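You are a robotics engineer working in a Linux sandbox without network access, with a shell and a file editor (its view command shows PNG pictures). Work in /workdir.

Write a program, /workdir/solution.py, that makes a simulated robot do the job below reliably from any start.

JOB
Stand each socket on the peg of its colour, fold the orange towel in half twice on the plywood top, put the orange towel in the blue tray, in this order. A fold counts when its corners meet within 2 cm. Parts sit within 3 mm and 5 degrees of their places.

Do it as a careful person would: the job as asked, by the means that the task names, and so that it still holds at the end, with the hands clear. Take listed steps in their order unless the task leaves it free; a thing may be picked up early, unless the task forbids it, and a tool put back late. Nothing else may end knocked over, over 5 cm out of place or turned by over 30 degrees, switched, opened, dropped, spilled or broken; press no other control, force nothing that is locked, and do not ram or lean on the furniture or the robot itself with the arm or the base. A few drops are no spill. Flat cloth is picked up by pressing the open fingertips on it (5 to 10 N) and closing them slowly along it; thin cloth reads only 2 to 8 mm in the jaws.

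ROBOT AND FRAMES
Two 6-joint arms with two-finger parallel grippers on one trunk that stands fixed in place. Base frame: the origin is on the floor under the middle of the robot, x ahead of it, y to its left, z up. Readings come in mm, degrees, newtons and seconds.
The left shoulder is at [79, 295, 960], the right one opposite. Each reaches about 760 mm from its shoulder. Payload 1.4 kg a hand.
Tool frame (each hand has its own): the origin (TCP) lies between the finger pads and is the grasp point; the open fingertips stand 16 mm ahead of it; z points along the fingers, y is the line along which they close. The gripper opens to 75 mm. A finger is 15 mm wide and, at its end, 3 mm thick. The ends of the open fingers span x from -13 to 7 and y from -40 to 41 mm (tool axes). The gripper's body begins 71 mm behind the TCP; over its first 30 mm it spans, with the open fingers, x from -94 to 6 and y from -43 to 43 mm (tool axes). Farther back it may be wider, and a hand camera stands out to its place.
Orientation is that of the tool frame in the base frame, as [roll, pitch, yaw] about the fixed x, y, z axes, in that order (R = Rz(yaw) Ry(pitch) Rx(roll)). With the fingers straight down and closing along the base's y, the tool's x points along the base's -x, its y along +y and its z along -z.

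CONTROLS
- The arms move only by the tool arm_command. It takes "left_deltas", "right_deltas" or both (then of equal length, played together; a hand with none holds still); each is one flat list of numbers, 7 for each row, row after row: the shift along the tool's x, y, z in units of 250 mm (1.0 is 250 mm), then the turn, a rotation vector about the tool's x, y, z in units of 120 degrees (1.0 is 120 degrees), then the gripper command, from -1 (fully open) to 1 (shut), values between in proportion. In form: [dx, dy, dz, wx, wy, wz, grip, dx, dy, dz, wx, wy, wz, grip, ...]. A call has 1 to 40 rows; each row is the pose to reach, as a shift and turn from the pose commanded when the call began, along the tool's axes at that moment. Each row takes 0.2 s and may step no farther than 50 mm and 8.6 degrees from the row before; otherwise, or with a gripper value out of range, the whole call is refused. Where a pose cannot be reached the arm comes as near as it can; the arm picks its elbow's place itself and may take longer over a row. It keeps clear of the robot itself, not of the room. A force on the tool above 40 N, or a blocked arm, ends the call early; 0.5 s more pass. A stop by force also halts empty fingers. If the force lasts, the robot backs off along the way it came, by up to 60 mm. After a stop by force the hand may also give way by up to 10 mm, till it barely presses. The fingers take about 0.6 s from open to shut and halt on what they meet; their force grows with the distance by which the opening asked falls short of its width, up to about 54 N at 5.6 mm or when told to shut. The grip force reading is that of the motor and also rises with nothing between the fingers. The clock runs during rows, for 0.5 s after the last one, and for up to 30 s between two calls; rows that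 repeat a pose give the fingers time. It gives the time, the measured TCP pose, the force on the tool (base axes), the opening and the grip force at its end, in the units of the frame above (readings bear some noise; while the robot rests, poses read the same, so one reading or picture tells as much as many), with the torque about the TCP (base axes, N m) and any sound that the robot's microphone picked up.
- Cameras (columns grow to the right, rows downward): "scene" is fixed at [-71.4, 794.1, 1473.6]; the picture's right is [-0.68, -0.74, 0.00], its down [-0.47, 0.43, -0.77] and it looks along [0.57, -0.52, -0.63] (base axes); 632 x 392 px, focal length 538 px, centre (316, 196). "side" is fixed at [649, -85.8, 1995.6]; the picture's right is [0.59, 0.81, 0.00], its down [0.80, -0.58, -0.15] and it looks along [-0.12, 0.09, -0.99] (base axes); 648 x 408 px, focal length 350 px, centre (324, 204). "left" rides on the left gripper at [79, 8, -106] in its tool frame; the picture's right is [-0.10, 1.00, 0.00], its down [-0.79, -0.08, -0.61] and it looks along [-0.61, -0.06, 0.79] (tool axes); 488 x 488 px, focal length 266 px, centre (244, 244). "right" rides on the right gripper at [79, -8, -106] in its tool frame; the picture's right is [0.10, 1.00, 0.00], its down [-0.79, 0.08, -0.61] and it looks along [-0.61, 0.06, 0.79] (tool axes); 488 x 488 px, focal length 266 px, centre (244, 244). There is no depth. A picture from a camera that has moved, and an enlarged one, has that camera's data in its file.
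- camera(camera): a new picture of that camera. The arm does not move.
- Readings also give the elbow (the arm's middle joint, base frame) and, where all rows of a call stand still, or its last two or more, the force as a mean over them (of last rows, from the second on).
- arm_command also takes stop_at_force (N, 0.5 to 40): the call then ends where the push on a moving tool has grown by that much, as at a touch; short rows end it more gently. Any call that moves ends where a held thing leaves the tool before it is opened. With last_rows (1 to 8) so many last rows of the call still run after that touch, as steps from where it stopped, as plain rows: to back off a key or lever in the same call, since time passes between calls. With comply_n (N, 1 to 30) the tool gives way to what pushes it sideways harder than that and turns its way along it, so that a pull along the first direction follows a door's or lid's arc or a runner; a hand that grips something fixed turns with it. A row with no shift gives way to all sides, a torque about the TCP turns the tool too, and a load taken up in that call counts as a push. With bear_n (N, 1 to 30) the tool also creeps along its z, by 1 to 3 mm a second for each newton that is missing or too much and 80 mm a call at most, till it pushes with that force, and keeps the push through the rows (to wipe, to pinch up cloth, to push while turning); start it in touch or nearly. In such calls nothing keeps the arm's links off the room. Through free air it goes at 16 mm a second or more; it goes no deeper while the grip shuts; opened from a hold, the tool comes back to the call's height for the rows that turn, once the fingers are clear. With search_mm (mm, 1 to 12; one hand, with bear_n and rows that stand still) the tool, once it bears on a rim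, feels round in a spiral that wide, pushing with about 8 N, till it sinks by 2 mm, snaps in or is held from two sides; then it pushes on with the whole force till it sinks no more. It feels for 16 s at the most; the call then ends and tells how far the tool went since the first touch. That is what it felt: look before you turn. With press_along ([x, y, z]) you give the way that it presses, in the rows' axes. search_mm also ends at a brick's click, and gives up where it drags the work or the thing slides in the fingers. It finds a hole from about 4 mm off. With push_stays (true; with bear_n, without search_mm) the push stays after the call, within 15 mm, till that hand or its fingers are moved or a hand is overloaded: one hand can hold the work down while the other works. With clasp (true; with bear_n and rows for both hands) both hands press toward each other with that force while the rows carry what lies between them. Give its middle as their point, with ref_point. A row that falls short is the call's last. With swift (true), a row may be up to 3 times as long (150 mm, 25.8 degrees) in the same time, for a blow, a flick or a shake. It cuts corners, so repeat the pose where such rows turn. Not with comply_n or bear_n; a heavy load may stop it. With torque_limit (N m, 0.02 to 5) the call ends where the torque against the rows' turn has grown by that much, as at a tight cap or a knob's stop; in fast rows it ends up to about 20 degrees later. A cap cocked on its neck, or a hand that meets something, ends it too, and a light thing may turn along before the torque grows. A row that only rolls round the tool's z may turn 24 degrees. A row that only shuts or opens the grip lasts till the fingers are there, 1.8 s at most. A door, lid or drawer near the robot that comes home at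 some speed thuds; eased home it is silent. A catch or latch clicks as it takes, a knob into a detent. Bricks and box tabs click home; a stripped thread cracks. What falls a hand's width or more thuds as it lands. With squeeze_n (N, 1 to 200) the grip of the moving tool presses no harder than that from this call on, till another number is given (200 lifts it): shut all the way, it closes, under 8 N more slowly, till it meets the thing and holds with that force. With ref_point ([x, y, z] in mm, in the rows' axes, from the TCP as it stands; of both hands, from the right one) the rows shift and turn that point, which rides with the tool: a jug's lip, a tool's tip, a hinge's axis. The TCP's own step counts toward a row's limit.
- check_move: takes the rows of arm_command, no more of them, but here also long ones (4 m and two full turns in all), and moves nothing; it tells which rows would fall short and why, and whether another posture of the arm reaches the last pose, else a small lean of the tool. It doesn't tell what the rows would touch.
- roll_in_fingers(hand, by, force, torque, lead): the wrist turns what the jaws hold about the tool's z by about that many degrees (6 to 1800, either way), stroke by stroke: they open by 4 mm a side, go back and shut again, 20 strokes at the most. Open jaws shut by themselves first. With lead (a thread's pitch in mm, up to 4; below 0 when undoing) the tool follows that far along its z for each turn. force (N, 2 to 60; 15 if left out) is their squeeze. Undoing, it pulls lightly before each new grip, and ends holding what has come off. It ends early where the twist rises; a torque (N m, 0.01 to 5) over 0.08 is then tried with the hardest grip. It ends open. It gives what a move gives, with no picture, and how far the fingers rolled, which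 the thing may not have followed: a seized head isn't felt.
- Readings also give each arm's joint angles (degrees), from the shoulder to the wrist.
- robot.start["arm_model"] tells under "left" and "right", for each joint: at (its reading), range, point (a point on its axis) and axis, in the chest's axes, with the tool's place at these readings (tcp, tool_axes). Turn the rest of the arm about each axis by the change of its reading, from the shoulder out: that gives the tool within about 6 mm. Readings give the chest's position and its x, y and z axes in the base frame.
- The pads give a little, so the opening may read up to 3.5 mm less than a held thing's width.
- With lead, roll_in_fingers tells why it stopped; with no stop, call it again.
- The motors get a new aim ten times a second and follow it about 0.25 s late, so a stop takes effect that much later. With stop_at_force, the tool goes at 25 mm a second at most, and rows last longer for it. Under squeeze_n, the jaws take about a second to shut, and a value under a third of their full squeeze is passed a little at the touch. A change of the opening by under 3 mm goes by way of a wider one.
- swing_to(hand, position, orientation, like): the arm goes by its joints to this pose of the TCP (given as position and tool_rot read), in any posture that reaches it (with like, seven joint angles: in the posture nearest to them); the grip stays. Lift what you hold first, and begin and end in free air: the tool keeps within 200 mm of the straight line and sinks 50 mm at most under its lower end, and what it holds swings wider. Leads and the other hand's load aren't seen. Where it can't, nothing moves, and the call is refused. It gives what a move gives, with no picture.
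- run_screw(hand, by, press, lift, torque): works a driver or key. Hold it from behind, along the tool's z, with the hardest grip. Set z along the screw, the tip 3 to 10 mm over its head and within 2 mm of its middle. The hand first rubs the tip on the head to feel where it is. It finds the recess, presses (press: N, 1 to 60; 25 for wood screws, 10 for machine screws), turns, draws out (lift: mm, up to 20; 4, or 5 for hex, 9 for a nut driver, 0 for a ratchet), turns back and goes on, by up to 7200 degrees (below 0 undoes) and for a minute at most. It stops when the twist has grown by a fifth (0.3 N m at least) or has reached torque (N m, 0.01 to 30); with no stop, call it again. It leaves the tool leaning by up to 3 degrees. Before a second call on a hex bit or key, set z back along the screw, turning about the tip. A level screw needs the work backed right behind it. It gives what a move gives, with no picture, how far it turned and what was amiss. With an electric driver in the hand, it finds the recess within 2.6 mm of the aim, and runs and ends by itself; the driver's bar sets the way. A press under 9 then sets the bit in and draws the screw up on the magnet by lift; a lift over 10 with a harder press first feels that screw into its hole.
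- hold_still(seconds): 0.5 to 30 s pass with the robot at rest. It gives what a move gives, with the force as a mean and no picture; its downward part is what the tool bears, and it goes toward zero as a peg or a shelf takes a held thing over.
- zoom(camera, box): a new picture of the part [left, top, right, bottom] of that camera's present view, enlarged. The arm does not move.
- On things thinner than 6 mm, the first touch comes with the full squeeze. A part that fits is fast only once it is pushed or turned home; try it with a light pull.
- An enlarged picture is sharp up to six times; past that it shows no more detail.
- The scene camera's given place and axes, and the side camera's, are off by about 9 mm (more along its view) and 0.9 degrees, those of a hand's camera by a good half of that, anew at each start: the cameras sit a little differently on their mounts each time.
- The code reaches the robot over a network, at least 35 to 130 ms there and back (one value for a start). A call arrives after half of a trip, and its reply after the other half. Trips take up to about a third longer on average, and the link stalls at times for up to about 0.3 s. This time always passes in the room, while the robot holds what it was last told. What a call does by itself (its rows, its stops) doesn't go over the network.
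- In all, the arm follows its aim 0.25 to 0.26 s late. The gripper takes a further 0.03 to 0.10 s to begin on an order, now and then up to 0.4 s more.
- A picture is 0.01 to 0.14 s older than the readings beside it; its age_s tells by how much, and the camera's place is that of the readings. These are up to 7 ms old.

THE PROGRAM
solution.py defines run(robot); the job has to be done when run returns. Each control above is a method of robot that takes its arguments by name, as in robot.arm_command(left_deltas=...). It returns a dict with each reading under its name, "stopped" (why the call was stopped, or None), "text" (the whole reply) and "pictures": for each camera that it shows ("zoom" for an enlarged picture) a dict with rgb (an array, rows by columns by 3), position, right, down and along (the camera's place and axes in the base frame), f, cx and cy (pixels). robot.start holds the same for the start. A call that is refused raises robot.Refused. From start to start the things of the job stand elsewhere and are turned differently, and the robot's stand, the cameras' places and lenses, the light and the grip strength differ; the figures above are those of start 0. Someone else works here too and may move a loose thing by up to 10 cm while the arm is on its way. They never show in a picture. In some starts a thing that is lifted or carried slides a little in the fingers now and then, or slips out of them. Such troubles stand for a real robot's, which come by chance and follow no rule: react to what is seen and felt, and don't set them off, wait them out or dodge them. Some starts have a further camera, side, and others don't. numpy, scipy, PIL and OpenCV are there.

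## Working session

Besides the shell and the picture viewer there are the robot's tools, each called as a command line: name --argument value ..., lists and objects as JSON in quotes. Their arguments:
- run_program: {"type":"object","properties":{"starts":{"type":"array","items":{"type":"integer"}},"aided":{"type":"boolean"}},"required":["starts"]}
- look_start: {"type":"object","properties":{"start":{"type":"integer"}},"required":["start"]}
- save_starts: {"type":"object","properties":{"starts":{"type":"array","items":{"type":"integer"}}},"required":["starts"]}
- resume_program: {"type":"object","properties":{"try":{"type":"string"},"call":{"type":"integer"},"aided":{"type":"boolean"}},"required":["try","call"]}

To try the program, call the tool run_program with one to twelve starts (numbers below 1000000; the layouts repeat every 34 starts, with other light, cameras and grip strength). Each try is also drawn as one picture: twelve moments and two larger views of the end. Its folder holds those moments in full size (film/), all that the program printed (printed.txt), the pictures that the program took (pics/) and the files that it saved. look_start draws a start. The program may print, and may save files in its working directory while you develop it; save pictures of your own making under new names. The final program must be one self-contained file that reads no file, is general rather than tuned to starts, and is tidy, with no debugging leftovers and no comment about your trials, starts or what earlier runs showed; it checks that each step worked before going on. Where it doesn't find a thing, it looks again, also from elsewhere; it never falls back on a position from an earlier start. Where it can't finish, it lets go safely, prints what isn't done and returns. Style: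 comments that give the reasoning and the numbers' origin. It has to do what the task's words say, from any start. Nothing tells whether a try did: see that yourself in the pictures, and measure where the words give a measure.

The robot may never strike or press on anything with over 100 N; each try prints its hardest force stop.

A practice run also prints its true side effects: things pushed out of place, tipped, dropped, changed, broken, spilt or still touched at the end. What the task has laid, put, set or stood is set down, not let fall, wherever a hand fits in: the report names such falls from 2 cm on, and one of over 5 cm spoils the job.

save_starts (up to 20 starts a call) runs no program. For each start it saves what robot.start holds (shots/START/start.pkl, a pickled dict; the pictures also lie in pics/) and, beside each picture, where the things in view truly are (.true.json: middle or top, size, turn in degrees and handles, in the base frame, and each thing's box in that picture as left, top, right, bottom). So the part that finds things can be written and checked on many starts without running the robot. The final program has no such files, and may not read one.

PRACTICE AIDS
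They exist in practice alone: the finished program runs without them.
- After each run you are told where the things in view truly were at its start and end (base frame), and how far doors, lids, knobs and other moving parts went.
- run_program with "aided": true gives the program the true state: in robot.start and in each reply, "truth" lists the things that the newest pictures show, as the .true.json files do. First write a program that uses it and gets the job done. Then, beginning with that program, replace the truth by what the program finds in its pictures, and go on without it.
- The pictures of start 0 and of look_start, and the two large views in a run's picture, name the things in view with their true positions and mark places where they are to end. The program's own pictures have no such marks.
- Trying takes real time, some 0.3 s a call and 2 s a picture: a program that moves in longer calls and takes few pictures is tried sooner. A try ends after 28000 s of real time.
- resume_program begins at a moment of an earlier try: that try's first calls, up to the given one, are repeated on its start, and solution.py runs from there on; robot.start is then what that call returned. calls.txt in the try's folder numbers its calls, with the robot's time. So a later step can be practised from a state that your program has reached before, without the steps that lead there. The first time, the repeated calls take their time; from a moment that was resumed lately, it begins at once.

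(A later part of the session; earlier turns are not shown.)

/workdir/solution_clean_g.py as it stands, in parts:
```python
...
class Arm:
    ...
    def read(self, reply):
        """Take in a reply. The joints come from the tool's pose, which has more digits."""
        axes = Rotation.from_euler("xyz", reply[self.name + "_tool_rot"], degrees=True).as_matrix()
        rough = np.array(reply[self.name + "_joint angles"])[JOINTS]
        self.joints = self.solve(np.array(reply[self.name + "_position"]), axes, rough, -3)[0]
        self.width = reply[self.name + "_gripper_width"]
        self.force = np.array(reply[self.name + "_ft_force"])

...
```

run_program --starts '[357,358,359,360,361,362,363,364,365,366,367,368]' --aided false

```text
start 357: the program ran to its end; ended at 469 s after 286 calls; force stops 0; side effects: none; picture: runs/095_start357/film.png
truly, at the start (base frame, mm): orange banded socket middle [473.0, 525.0, 754.0], turned -108.0 degrees; purple banded socket middle [368.0, 272.0, 754.0], turned 28.0 degrees; yellow banded socket middle [446.0, 249.0, 754.0], turned 142.0 degrees; green banded socket middle [361.0, 319.0, 754.0], turned 26.0 degrees; blue banded socket middle [385.0, 456.0, 754.0], turned 117.0 degrees; red banded socket middle [515.0, 585.0, 754.0], turned 56.0 degrees; white banded socket middle [426.0, 384.0, 754.0], turned 0.0 degrees; orange towel middle [530.0, 15.0, 736.0], its own corners [[350.0, 179.0, 736.0], [395.0, -188.0, 736.0], [710.0, -150.0, 736.0], [664.0, 217.0, 736.0]], 99% lying open; plywood top top [580.0, 30.0, 735.0], turned -90.0 degrees; blue tray top [595.0, -376.0, 739.0], turned -99.0 degrees
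truly, at the end (base frame, mm): orange banded socket middle [554.0, 480.0, 766.0], turned -118.0 degrees; purple banded socket middle [555.0, 445.0, 766.0], turned 51.0 degrees; yellow banded socket middle [554.0, 410.0, 766.0], turned 161.0 degrees; green banded socket middle [554.0, 373.0, 766.0], turned 13.0 degrees; blue banded socket middle [555.0, 334.0, 766.0], turned 98.0 degrees; red banded socket middle [554.0, 295.0, 766.0], turned 27.0 degrees; white banded socket middle [554.0, 252.0, 766.0], turned -17.0 degrees; orange towel middle [581.0, -386.0, 743.0], its own corners [[670.0, -323.0, 741.0], [683.0, -317.0, 740.0], [682.0, -317.0, 743.0], [674.0, -328.0, 740.0]], 27% lying open; plywood top top [580.0, 30.0, 735.0], turned -90.0 degrees; blue tray top [595.0, -376.0, 739.0], turned -99.0 degrees; blue tray middle [595.0, -376.0, 750.0], turned -99.0 degrees
The job is done.

start 358: the program ran to its end; ended at 389 s after 255 calls; force stops 0; side effects: none; picture: runs/095_start358/film.png
truly, at the start (base frame, mm): orange banded socket middle [429.0, 282.0, 754.0], turned 116.0 degrees; purple banded socket middle [360.0, 333.0, 754.0], turned 176.0 degrees; yellow banded socket middle [304.0, 321.0, 754.0], turned -100.0 degrees; green banded socket middle [302.0, 479.0, 754.0], turned -143.0 degrees; blue banded socket middle [356.0, 289.0, 754.0], turned -77.0 degrees; red banded socket middle [378.0, 431.0, 754.0], turned -2.0 degrees; white banded socket middle [375.0, 487.0, 754.0], turned -21.0 degrees; orange towel middle [480.0, 15.0, 736.0], its own corners [[300.0, 179.0, 736.0], [345.0, -188.0, 736.0], [660.0, -150.0, 736.0], [614.0, 217.0, 736.0]], 99% lying open; plywood top top [530.0, 30.0, 735.0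], turned -90.0 degrees; blue tray top [587.0, -355.0, 739.0], turned -70.0 degrees
truly, at the end (base frame, mm): orange banded socket middle [504.0, 480.0, 766.0], turned 141.0 degrees; purple banded socket middle [504.0, 446.0, 766.0], turned 166.0 degrees; yellow banded socket middle [503.0, 409.0, 766.0], turned -111.0 degrees; green banded socket middle [504.0, 371.0, 766.0], turned -171.0 degrees; blue banded socket middle [504.0, 335.0, 766.0], turned -69.0 degrees; red banded socket middle [504.0, 295.0, 766.0], turned -23.0 degrees; white banded socket middle [503.0, 253.0, 766.0], turned -76.0 degrees; orange towel middle [580.0, -356.0, 743.0], its own corners [[631.0, -252.0, 741.0], [636.0, -250.0, 742.0], [636.0, -252.0, 746.0], [638.0, -256.0, 740.0]], 26% lying open; plywood top top [530.0, 30.0, 735.0], turned -90.0 degrees; blue tray top [587.0, -355.0, 739.0], turned -70.0 degrees; blue tray middle [587.0, -355.0, 750.0], turned -70.0 degrees; socket set leaflet middle [684.0, 435.0, 868.0], turned -90.0 degrees
Setback: the white socket has slipped from the fingers.
The job is done.

start 359: the program ran to its end; ended at 378 s after 260 calls; force stops 0; side effects: none; picture: runs/095_start359/film.png
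truly, at the start (base frame, mm): orange banded socket middle [301.0, 406.0, 754.0], turned 25.0 degrees; purple banded socket middle [318.0, 279.0, 754.0], turned 147.0 degrees; yellow banded socket middle [340.0, 511.0, 754.0], turned -141.0 degrees; green banded socket middle [345.0, 337.0, 754.0], turned -17.0 degrees; blue banded socket middle [282.0, 189.0, 754.0], turned -131.0 degrees; red banded socket middle [276.0, 352.0, 754.0], turned 159.0 degrees; white banded socket middle [368.0, 222.0, 754.0], turned 152.0 degrees; orange towel middle [430.0, -35.0, 736.0], its own corners [[250.0, 129.0, 736.0], [295.0, -238.0, 736.0], [610.0, -200.0, 736.0], [564.0, 167.0, 736.0]], 99% lying open; plywood top top [480.0, -20.0, 735.0], turned -90.0 degrees; blue tray top [478.0, -423.0, 739.0], turned -86.0 degrees; socket set leaflet middle [621.0, 391.0, 868.0], turned -92.0 degrees
truly, at the end (base frame, mm): orange banded socket middle [454.0, 429.0, 766.0], turned 0.0 degrees; purple banded socket middle [454.0, 394.0, 766.0], turned 165.0 degrees; yellow banded socket middle [454.0, 359.0, 766.0], turned -170.0 degrees; green banded socket middle [454.0, 322.0, 766.0], turned -21.0 degrees; blue banded socket middle [454.0, 284.0, 766.0], turned -110.0 degrees; red banded socket middle [454.0, 245.0, 766.0], turned 120.0 degrees; white banded socket middle [454.0, 202.0, 766.0], turned 153.0 degrees; orange towel middle [475.0, -423.0, 743.0], its own corners [[543.0, -328.0, 741.0], [545.0, -327.0, 743.0], [542.0, -327.0, 744.0], [546.0, -331.0, 740.0]], 26% lying open; plywood top top [480.0, -20.0, 735.0], turned -90.0 degrees; blue tray top [478.0, -423.0, 739.0], turned -86.0 degrees; blue tray middle [478.0, -423.0, 750.0], turned -86.0 degrees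; socket set leaflet middle [621.0, 391.0, 868.0], turned -92.0 degrees
The job is done.

start 360: the program ran to its end; ended at 404 s after 269 calls; force stops 0; side effects: none; picture: runs/095_start360/film.png
truly, at the start (base frame, mm): orange banded socket middle [276.0, 151.0, 754.0], turned -7.0 degrees; purple banded socket middle [359.0, 266.0, 754.0], turned 20.0 degrees; yellow banded socket middle [256.0, 216.0, 754.0], turned -163.0 degrees; green banded socket middle [484.0, 496.0, 754.0], turned -32.0 degrees; blue banded socket middle [330.0, 210.0, 754.0], turned -117.0 degrees; red banded socket middle [339.0, 362.0, 754.0], turned 150.0 degrees; white banded socket middle [276.0, 372.0, 754.0], turned 169.0 degrees; orange towel middle [430.0, -35.0, 736.0], its own corners [[250.0, 129.0, 736.0], [295.0, -238.0, 736.0], [610.0, -200.0, 736.0], [564.0, 167.0, 736.0]], 99% lying open; plywood top top [480.0, -20.0, 735.0], turned -90.0 degrees; blue tray top [484.0, -432.0, 739.0], turned -82.0 degrees; blue tray middle [484.0, -432.0, 750.0], turned -82.0 degrees; socket set leaflet middle [634.0, 385.0, 868.0], turned -90.0 degrees
truly, at the end (base frame, mm): orange banded socket middle [454.0, 429.0, 766.0], turned 46.0 degrees; purple banded socket middle [455.0, 395.0, 766.0], turned 41.0 degrees; yellow banded socket middle [454.0, 358.0, 766.0], turned -135.0 degrees; green banded socket middle [454.0, 323.0, 766.0], turned -53.0 degrees; blue banded socket middle [454.0, 285.0, 766.0], turned -101.0 degrees; red banded socket middle [454.0, 245.0, 766.0], turned 133.0 degrees; white banded socket middle [453.0, 202.0, 766.0], turned 116.0 degrees; orange towel middle [481.0, -430.0, 743.0], its own corners [[535.0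, -330.0, 741.0], [539.0, -325.0, 742.0], [540.0, -327.0, 745.0], [540.0, -331.0, 740.0]], 26% lying open; plywood top top [480.0, -20.0, 735.0], turned -90.0 degrees; blue tray top [484.0, -432.0, 739.0], turned -82.0 degrees; blue tray middle [484.0, -432.0, 750.0], turned -82.0 degrees; socket set leaflet middle [634.0, 385.0, 868.0], turned -90.0 degrees
The job is done.

start 361: the program ran to its end; ended at 405 s after 260 calls; force stops 0; side effects: none; picture: runs/095_start361/film.png
truly, at the start (base frame, mm): orange banded socket middle [457.0, 336.0, 754.0], turned -82.0 degrees; purple banded socket middle [360.0, 496.0, 754.0], turned 116.0 degrees; yellow banded socket middle [373.0, 261.0, 754.0], turned -10.0 degrees; green banded socket middle [429.0, 522.0, 754.0], turned 172.0 degrees; blue banded socket middle [376.0, 372.0, 754.0], turned 98.0 degrees; red banded socket middle [371.0, 314.0, 754.0], turned 92.0 degrees; white banded socket middle [534.0, 548.0, 754.0], turned 127.0 degrees; orange towel middle [530.0, 15.0, 736.0], its own corners [[350.0, 179.0, 736.0], [395.0, -188.0, 736.0], [710.0, -150.0, 736.0], [664.0, 217.0, 736.0]], 99% lying open; plywood top top [580.0, 30.0, 735.0], turned -90.0 degrees; blue tray top [579.0, -394.0, 739.0], turned -95.0 degrees
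truly, at the end (base frame, mm): orange banded socket middle [554.0, 479.0, 766.0], turned -67.0 degrees; purple banded socket middle [554.0, 445.0, 766.0], turned 97.0 degrees; yellow banded socket middle [554.0, 409.0, 766.0], turned -16.0 degrees; green banded socket middle [554.0, 372.0, 766.0], turned 150.0 degrees; blue banded socket middle [554.0, 335.0, 766.0], turned 90.0 degrees; red banded socket middle [554.0, 295.0, 766.0], turned 88.0 degrees; white banded socket middle [555.0, 252.0, 766.0], turned 94.0 degrees; orange towel middle [572.0, -396.0, 743.0], its own corners [[655.0, -320.0, 741.0], [668.0, -322.0, 740.0], [667.0, -322.0, 743.0], [658.0, -323.0, 740.0]], 27% lying open; plywood top top [580.0, 30.0, 735.0], turned -90.0 degrees; blue tray top [579.0, -394.0, 739.0], turned -95.0 degrees; blue tray middle [579.0, -394.0, 750.0], turned -95.0 degrees
The job is done.

start 362: the program ran to its end; ended at 422 s after 284 calls; force stops 0; side effects: none; picture: runs/095_start362/film.png
truly, at the start (base frame, mm): orange banded socket middle [360.0, 418.0, 754.0], turned -12.0 degrees; purple banded socket middle [284.0, 426.0, 754.0], turned -123.0 degrees; yellow banded socket middle [320.0, 167.0, 754.0], turned -56.0 degrees; green banded socket middle [367.0, 337.0, 754.0], turned 7.0 degrees; blue banded socket middle [351.0, 284.0, 754.0], turned -12.0 degrees; red banded socket middle [380.0, 140.0, 754.0], turned 143.0 degrees; white banded socket middle [397.0, 505.0, 754.0], turned -53.0 degrees; orange towel middle [480.0, -85.0, 736.0], its own corners [[300.0, 79.0, 736.0], [345.0, -288.0, 736.0], [660.0, -250.0, 736.0], [614.0, 117.0, 736.0]], 99% lying open; plywood top top [530.0, -70.0, 735.0],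 turned -90.0 degrees; blue tray top [445.0, -459.0, 739.0], turned -101.0 degrees; socket set leaflet middle [666.0, 337.0, 868.0], turned -92.0 degrees
truly, at the end (base frame, mm): orange banded socket middle [504.0, 379.0, 766.0], turned -24.0 degrees; purple banded socket middle [504.0, 344.0, 766.0], turned -145.0 degrees; yellow banded socket middle [504.0, 309.0, 766.0], turned -29.0 degrees; green banded socket middle [505.0, 272.0, 766.0], turned -3.0 degrees; blue banded socket middle [504.0, 234.0, 766.0], turned -18.0 degrees; red banded socket middle [505.0, 195.0, 766.0], turned 162.0 degrees; white banded socket middle [504.0, 152.0, 766.0], turned -111.0 degrees; orange towel middle [439.0, -467.0, 743.0], its own corners [[522.0, -386.0, 741.0], [528.0, -386.0, 742.0], [526.0, -388.0, 746.0], [524.0, -390.0, 740.0]], 26% lying open; plywood top top [530.0, -70.0, 735.0], turned -90.0 degrees; blue tray top [445.0, -459.0, 739.0], turned -101.0 degrees; blue tray middle [445.0, -459.0, 750.0], turned -101.0 degrees; socket set leaflet middle [666.0, 337.0, 868.0], turned -92.0 degrees
Setback: the purple socket has slipped from the fingers.
Setback: the purple socket has slipped from the fingers.
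Setback: the white socket has slipped from the fingers.
The job is done.

start 363: the program ran to its end; ended at 411 s after 259 calls; force stops 0; side effects: none; picture: runs/095_start363/film.png
truly, at the start (base frame, mm): orange banded socket middle [321.0, 343.0, 754.0], turned 9.0 degrees; purple banded socket middle [307.0, 287.0, 754.0], turned 124.0 degrees; yellow banded socket middle [396.0, 384.0, 754.0], turned -16.0 degrees; green banded socket middle [351.0, 423.0, 754.0], turned 169.0 degrees; blue banded socket middle [328.0, 227.0, 754.0], turned 157.0 degrees; red banded socket middle [385.0, 302.0, 754.0], turned 92.0 degrees; white banded socket middle [485.0, 611.0, 754.0], turned 161.0 degrees; orange towel middle [480.0, 15.0, 736.0], its own corners [[300.0, 179.0, 736.0], [345.0, -188.0, 736.0], [660.0, -150.0, 736.0], [614.0, 217.0, 736.0]], 99% lying open; plywood top top [530.0, 30.0, 735.0], turned -90.0 degrees; blue tray top [512.0, -394.0, 739.0], turned -85.0 degrees
truly, at the end (base frame, mm): orange banded socket middle [504.0, 480.0, 766.0], turned 21.0 degrees; purple banded socket middle [504.0, 445.0, 766.0], turned 125.0 degrees; yellow banded socket middle [503.0, 409.0, 766.0], turned -17.0 degrees; green banded socket middle [504.0, 373.0, 766.0], turned 154.0 degrees; blue banded socket middle [504.0, 334.0, 766.0], turned 176.0 degrees; red banded socket middle [504.0, 295.0, 766.0], turned 94.0 degrees; white banded socket middle [504.0, 253.0, 766.0], turned 118.0 degrees; orange towel middle [502.0, -402.0, 743.0], its own corners [[566.0, -306.0, 741.0], [567.0, -302.0, 742.0], [566.0, -304.0, 746.0], [568.0, -309.0, 740.0]], 26% lying open; plywood top top [530.0, 30.0, 735.0], turned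 -90.0 degrees; blue tray top [512.0, -394.0, 739.0], turned -85.0 degrees; blue tray middle [512.0, -394.0, 750.0], turned -85.0 degrees; socket set leaflet middle [667.0, 441.0, 868.0], turned -91.0 degrees
The job is done.

start 364: the program ran to its end; ended at 402 s after 263 calls; force stops 0; side effects: none; picture: runs/095_start364/film.png
truly, at the start (base frame, mm): orange banded socket middle [402.0, 138.0, 754.0], turned 116.0 degrees; purple banded socket middle [470.0, 224.0, 754.0], turned 153.0 degrees; yellow banded socket middle [448.0, 375.0, 754.0], turned 123.0 degrees; green banded socket middle [477.0, 164.0, 754.0], turned 11.0 degrees; blue banded socket middle [358.0, 266.0, 754.0], turned 155.0 degrees; red banded socket middle [433.0, 313.0, 754.0], turned 51.0 degrees; white banded socket middle [447.0, 466.0, 754.0], turned 58.0 degrees; orange towel middle [530.0, -85.0, 736.0], its own corners [[350.0, 79.0, 736.0], [395.0, -288.0, 736.0], [710.0, -250.0, 736.0], [664.0, 118.0, 736.0]], 99% lying open; plywood top top [580.0, -70.0, 735.0], turned -90.0 degrees; blue tray top [513.0, -465.0, 739.0], turned -76.0 degrees
truly, at the end (base frame, mm): orange banded socket middle [554.0, 380.0, 766.0], turned 152.0 degrees; purple banded socket middle [554.0, 346.0, 766.0], turned 169.0 degrees; yellow banded socket middle [553.0, 309.0, 766.0], turned 112.0 degrees; green banded socket middle [555.0, 272.0, 766.0], turned 26.0 degrees; blue banded socket middle [554.0, 234.0, 766.0], turned 158.0 degrees; red banded socket middle [554.0, 195.0, 766.0], turned 39.0 degrees; white banded socket middle [553.0, 153.0, 766.0], turned 18.0 degrees; orange towel middle [513.0, -473.0, 743.0], its own corners [[557.0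, -366.0, 741.0], [559.0, -363.0, 742.0], [560.0, -365.0, 745.0], [562.0, -369.0, 740.0]], 26% lying open; plywood top top [580.0, -70.0, 735.0], turned -90.0 degrees; blue tray top [513.0, -465.0, 739.0], turned -76.0 degrees; blue tray middle [513.0, -465.0, 750.0], turned -76.0 degrees
The job is done.

start 365: the program ran to its end; ended at 415 s after 275 calls; force stops 0; side effects: none; picture: runs/095_start365/film.png
truly, at the start (base frame, mm): orange banded socket middle [402.0, 518.0, 754.0], turned 111.0 degrees; purple banded socket middle [375.0, 378.0, 754.0], turned 75.0 degrees; yellow banded socket middle [303.0, 423.0, 754.0], turned 161.0 degrees; green banded socket middle [298.0, 259.0, 754.0], turned -71.0 degrees; blue banded socket middle [247.0, 471.0, 754.0], turned 93.0 degrees; red banded socket middle [350.0, 286.0, 754.0], turned -24.0 degrees; white banded socket middle [356.0, 444.0, 754.0], turned 65.0 degrees; orange towel middle [430.0, 15.0, 736.0], its own corners [[250.0, 179.0, 736.0], [295.0, -188.0, 736.0], [610.0, -150.0, 736.0], [564.0, 217.0, 736.0]], 99% lying open; plywood top top [480.0, 30.0, 735.0], turned -90.0 degrees; blue tray top [503.0, -333.0, 739.0], turned -96.0 degrees; socket set leaflet middle [634.0, 435.0, 868.0], turned -90.0 degrees
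truly, at the end (base frame, mm): orange banded socket middle [453.0, 479.0, 766.0], turned 103.0 degrees; purple banded socket middle [455.0, 445.0, 766.0], turned 84.0 degrees; yellow banded socket middle [455.0, 409.0, 766.0], turned 151.0 degrees; green banded socket middle [454.0, 372.0, 766.0], turned -51.0 degrees; blue banded socket middle [454.0, 334.0, 766.0], turned 41.0 degrees; red banded socket middle [454.0, 295.0, 766.0], turned -16.0 degrees; white banded socket middle [454.0, 253.0, 766.0], turned 31.0 degrees; orange towel middle [495.0, -333.0, 743.0], its own corners [[582.0, -254.0, 741.0], [582.0, -254.0, 742.0], [580.0, -254.0, 744.0], [584.0, -257.0, 740.0]], 26% lying open; plywood top top [480.0, 30.0, 735.0], turned -90.0 degrees; blue tray top [503.0, -333.0, 739.0], turned -96.0 degrees; blue tray middle [503.0, -333.0, 750.0], turned -96.0 degrees; socket set leaflet middle [634.0, 435.0, 868.0], turned -90.0 degrees
Setback: the blue socket has slipped from the fingers.
The job is done.

start 366: the program ran to its end; ended at 469 s after 302 calls; force stops 0; side effects: none; picture: runs/095_start366/film.png
truly, at the start (base frame, mm): orange banded socket middle [466.0, 400.0, 754.0], turned 17.0 degrees; purple banded socket middle [465.0, 340.0, 754.0], turned -66.0 degrees; yellow banded socket middle [484.0, 136.0, 754.0], turned 27.0 degrees; green banded socket middle [464.0, 262.0, 754.0], turned -100.0 degrees; blue banded socket middle [395.0, 346.0, 754.0], turned -134.0 degrees; red banded socket middle [369.0, 239.0, 754.0], turned -68.0 degrees; white banded socket middle [419.0, 163.0, 754.0], turned 169.0 degrees; orange towel middle [530.0, -85.0, 736.0], its own corners [[350.0, 79.0, 736.0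], [395.0, -288.0, 736.0], [710.0, -250.0, 736.0], [664.0, 117.0, 736.0]], 99% lying open; plywood top top [580.0, -70.0, 735.0], turned -90.0 degrees; blue tray top [597.0, -482.0, 739.0], turned -100.0 degrees; socket set leaflet middle [693.0, 339.0, 868.0], turned -91.0 degrees
truly, at the end (base frame, mm): orange banded socket middle [554.0, 380.0, 766.0], turned -13.0 degrees; purple banded socket middle [554.0, 345.0, 766.0], turned -67.0 degrees; yellow banded socket middle [555.0, 309.0, 766.0], turned 49.0 degrees; green banded socket middle [554.0, 271.0, 766.0], turned -127.0 degrees; blue banded socket middle [555.0, 233.0, 766.0], turned -150.0 degrees; red banded socket middle [554.0, 195.0, 766.0], turned -63.0 degrees; white banded socket middle [553.0, 152.0, 766.0], turned 174.0 degrees; orange towel middle [593.0, -488.0, 743.0], its own corners [[693.0, -431.0, 741.0], [698.0, -430.0, 742.0], [698.0, -431.0, 747.0], [694.0, -435.0, 740.0]], 26% lying open; plywood top top [580.0, -70.0, 735.0], turned -90.0 degrees; blue tray top [597.0, -482.0, 739.0], turned -100.0 degrees; blue tray middle [597.0, -482.0, 750.0], turned -100.0 degrees; socket set leaflet middle [693.0, 339.0, 868.0], turned -91.0 degrees
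Setback: the orange socket has slipped from the fingers.
Setback: the green socket has slipped from the fingers.
Setback: the green socket lies on its side.
The job is done.

start 367: the program ran to its end; ended at 391 s after 248 calls; force stops 0; side effects: none; picture: runs/095_start367/film.png
truly, at the start (base frame, mm): orange banded socket middle [468.0, 282.0, 754.0], turned 112.0 degrees; purple banded socket middle [522.0, 275.0, 754.0], turned -173.0 degrees; yellow banded socket middle [429.0, 336.0, 754.0], turned -18.0 degrees; green banded socket middle [490.0, 374.0, 754.0], turned -42.0 degrees; blue banded socket middle [450.0, 111.0, 754.0], turned -122.0 degrees; red banded socket middle [495.0, 224.0, 754.0], turned -171.0 degrees; white banded socket middle [462.0, 170.0, 754.0], turned 84.0 degrees; orange towel middle [580.0, -85.0, 736.0], its own corners [[400.0, 79.0, 736.0], [445.0, -288.0, 736.0], [760.0, -250.0, 736.0], [714.0, 117.0, 736.0]], 99% lying open; plywood top top [630.0, -70.0, 735.0], turned -90.0 degrees; blue tray top [556.0, -473.0, 739.0], turned -73.0 degrees
truly, at the end (base frame, mm): orange banded socket middle [604.0, 378.0, 766.0], turned 122.0 degrees; purple banded socket middle [604.0, 345.0, 766.0], turned -166.0 degrees; yellow banded socket middle [604.0, 309.0, 766.0], turned -31.0 degrees; green banded socket middle [604.0, 272.0, 766.0], turned -55.0 degrees; blue banded socket middle [604.0, 234.0, 766.0], turned -102.0 degrees; red banded socket middle [604.0, 194.0, 766.0], turned -167.0 degrees; white banded socket middle [604.0, 152.0, 766.0], turned 87.0 degrees; orange towel middle [551.0, -470.0, 743.0], its own corners [[606.0, -369.0, 741.0], [607.0, -364.0, 742.0],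 [606.0, -366.0, 745.0], [610.0, -371.0, 740.0]], 26% lying open; plywood top top [630.0, -70.0, 735.0], turned -90.0 degrees; blue tray top [556.0, -473.0, 739.0], turned -73.0 degrees; blue tray middle [556.0, -473.0, 750.0], turned -73.0 degrees
The job is done.

start 368: the program ran to its end; ended at 385 s after 250 calls; force stops 0; side effects: none; picture: runs/095_start368/film.png
truly, at the start (base frame, mm): orange banded socket middle [432.0, 196.0, 754.0], turned -112.0 degrees; purple banded socket middle [391.0, 138.0, 754.0], turned -68.0 degrees; yellow banded socket middle [402.0, 242.0, 754.0], turned 148.0 degrees; green banded socket middle [479.0, 302.0, 754.0], turned 87.0 degrees; blue banded socket middle [423.0, 310.0, 754.0], turned -104.0 degrees; red banded socket middle [444.0, 125.0, 754.0], turned -11.0 degrees; white banded socket middle [368.0, 352.0, 754.0], turned -45.0 degrees; orange towel middle [530.0, -135.0, 736.0], its own corners [[350.0, 29.0, 736.0], [394.0, -338.0, 736.0], [710.0, -300.0, 736.0], [664.0, 67.0, 736.0]], 99% lying open; plywood top top [580.0, -120.0, 735.0], turned -90.0 degrees; blue tray top [536.0, -493.0, 739.0], turned -83.0 degrees
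truly, at the end (base frame, mm): orange banded socket middle [554.0, 330.0, 766.0], turned -94.0 degrees; purple banded socket middle [554.0, 294.0, 766.0], turned -42.0 degrees; yellow banded socket middle [555.0, 259.0, 766.0], turned 154.0 degrees; green banded socket middle [554.0, 223.0, 766.0], turned 77.0 degrees; blue banded socket middle [554.0, 185.0, 766.0], turned -119.0 degrees; red banded socket middle [554.0, 145.0, 766.0], turned 3.0 degrees; white banded socket middle [554.0, 102.0, 766.0], turned -78.0 degrees; orange towel middle [537.0, -498.0, 743.0], its own corners [[606.0, -405.0, 741.0], [605.0, -399.0, 743.0], [605.0, -401.0, 746.0], [607.0, -407.0, 740.0]], 26% lying open; plywood top top [580.0, -120.0, 735.0], turned -90.0 degrees; blue tray top [536.0, -493.0, 739.0], turned -83.0 degrees; blue tray middle [536.0, -493.0, 750.0], turned -83.0 degrees
The job is done.
```

```bash
cd /workdir && cmp solution.py solution_clean_g.py && echo same && python -c "import ast;ast.parse(open('solution.py').read());print('parses')" && wc -l solution.py && grep -nE "open\(|pickle|np\.save|np\.load|imwrite|imread|truth" solution.py | head
```

```text
same
parses
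1826 solution.py
```

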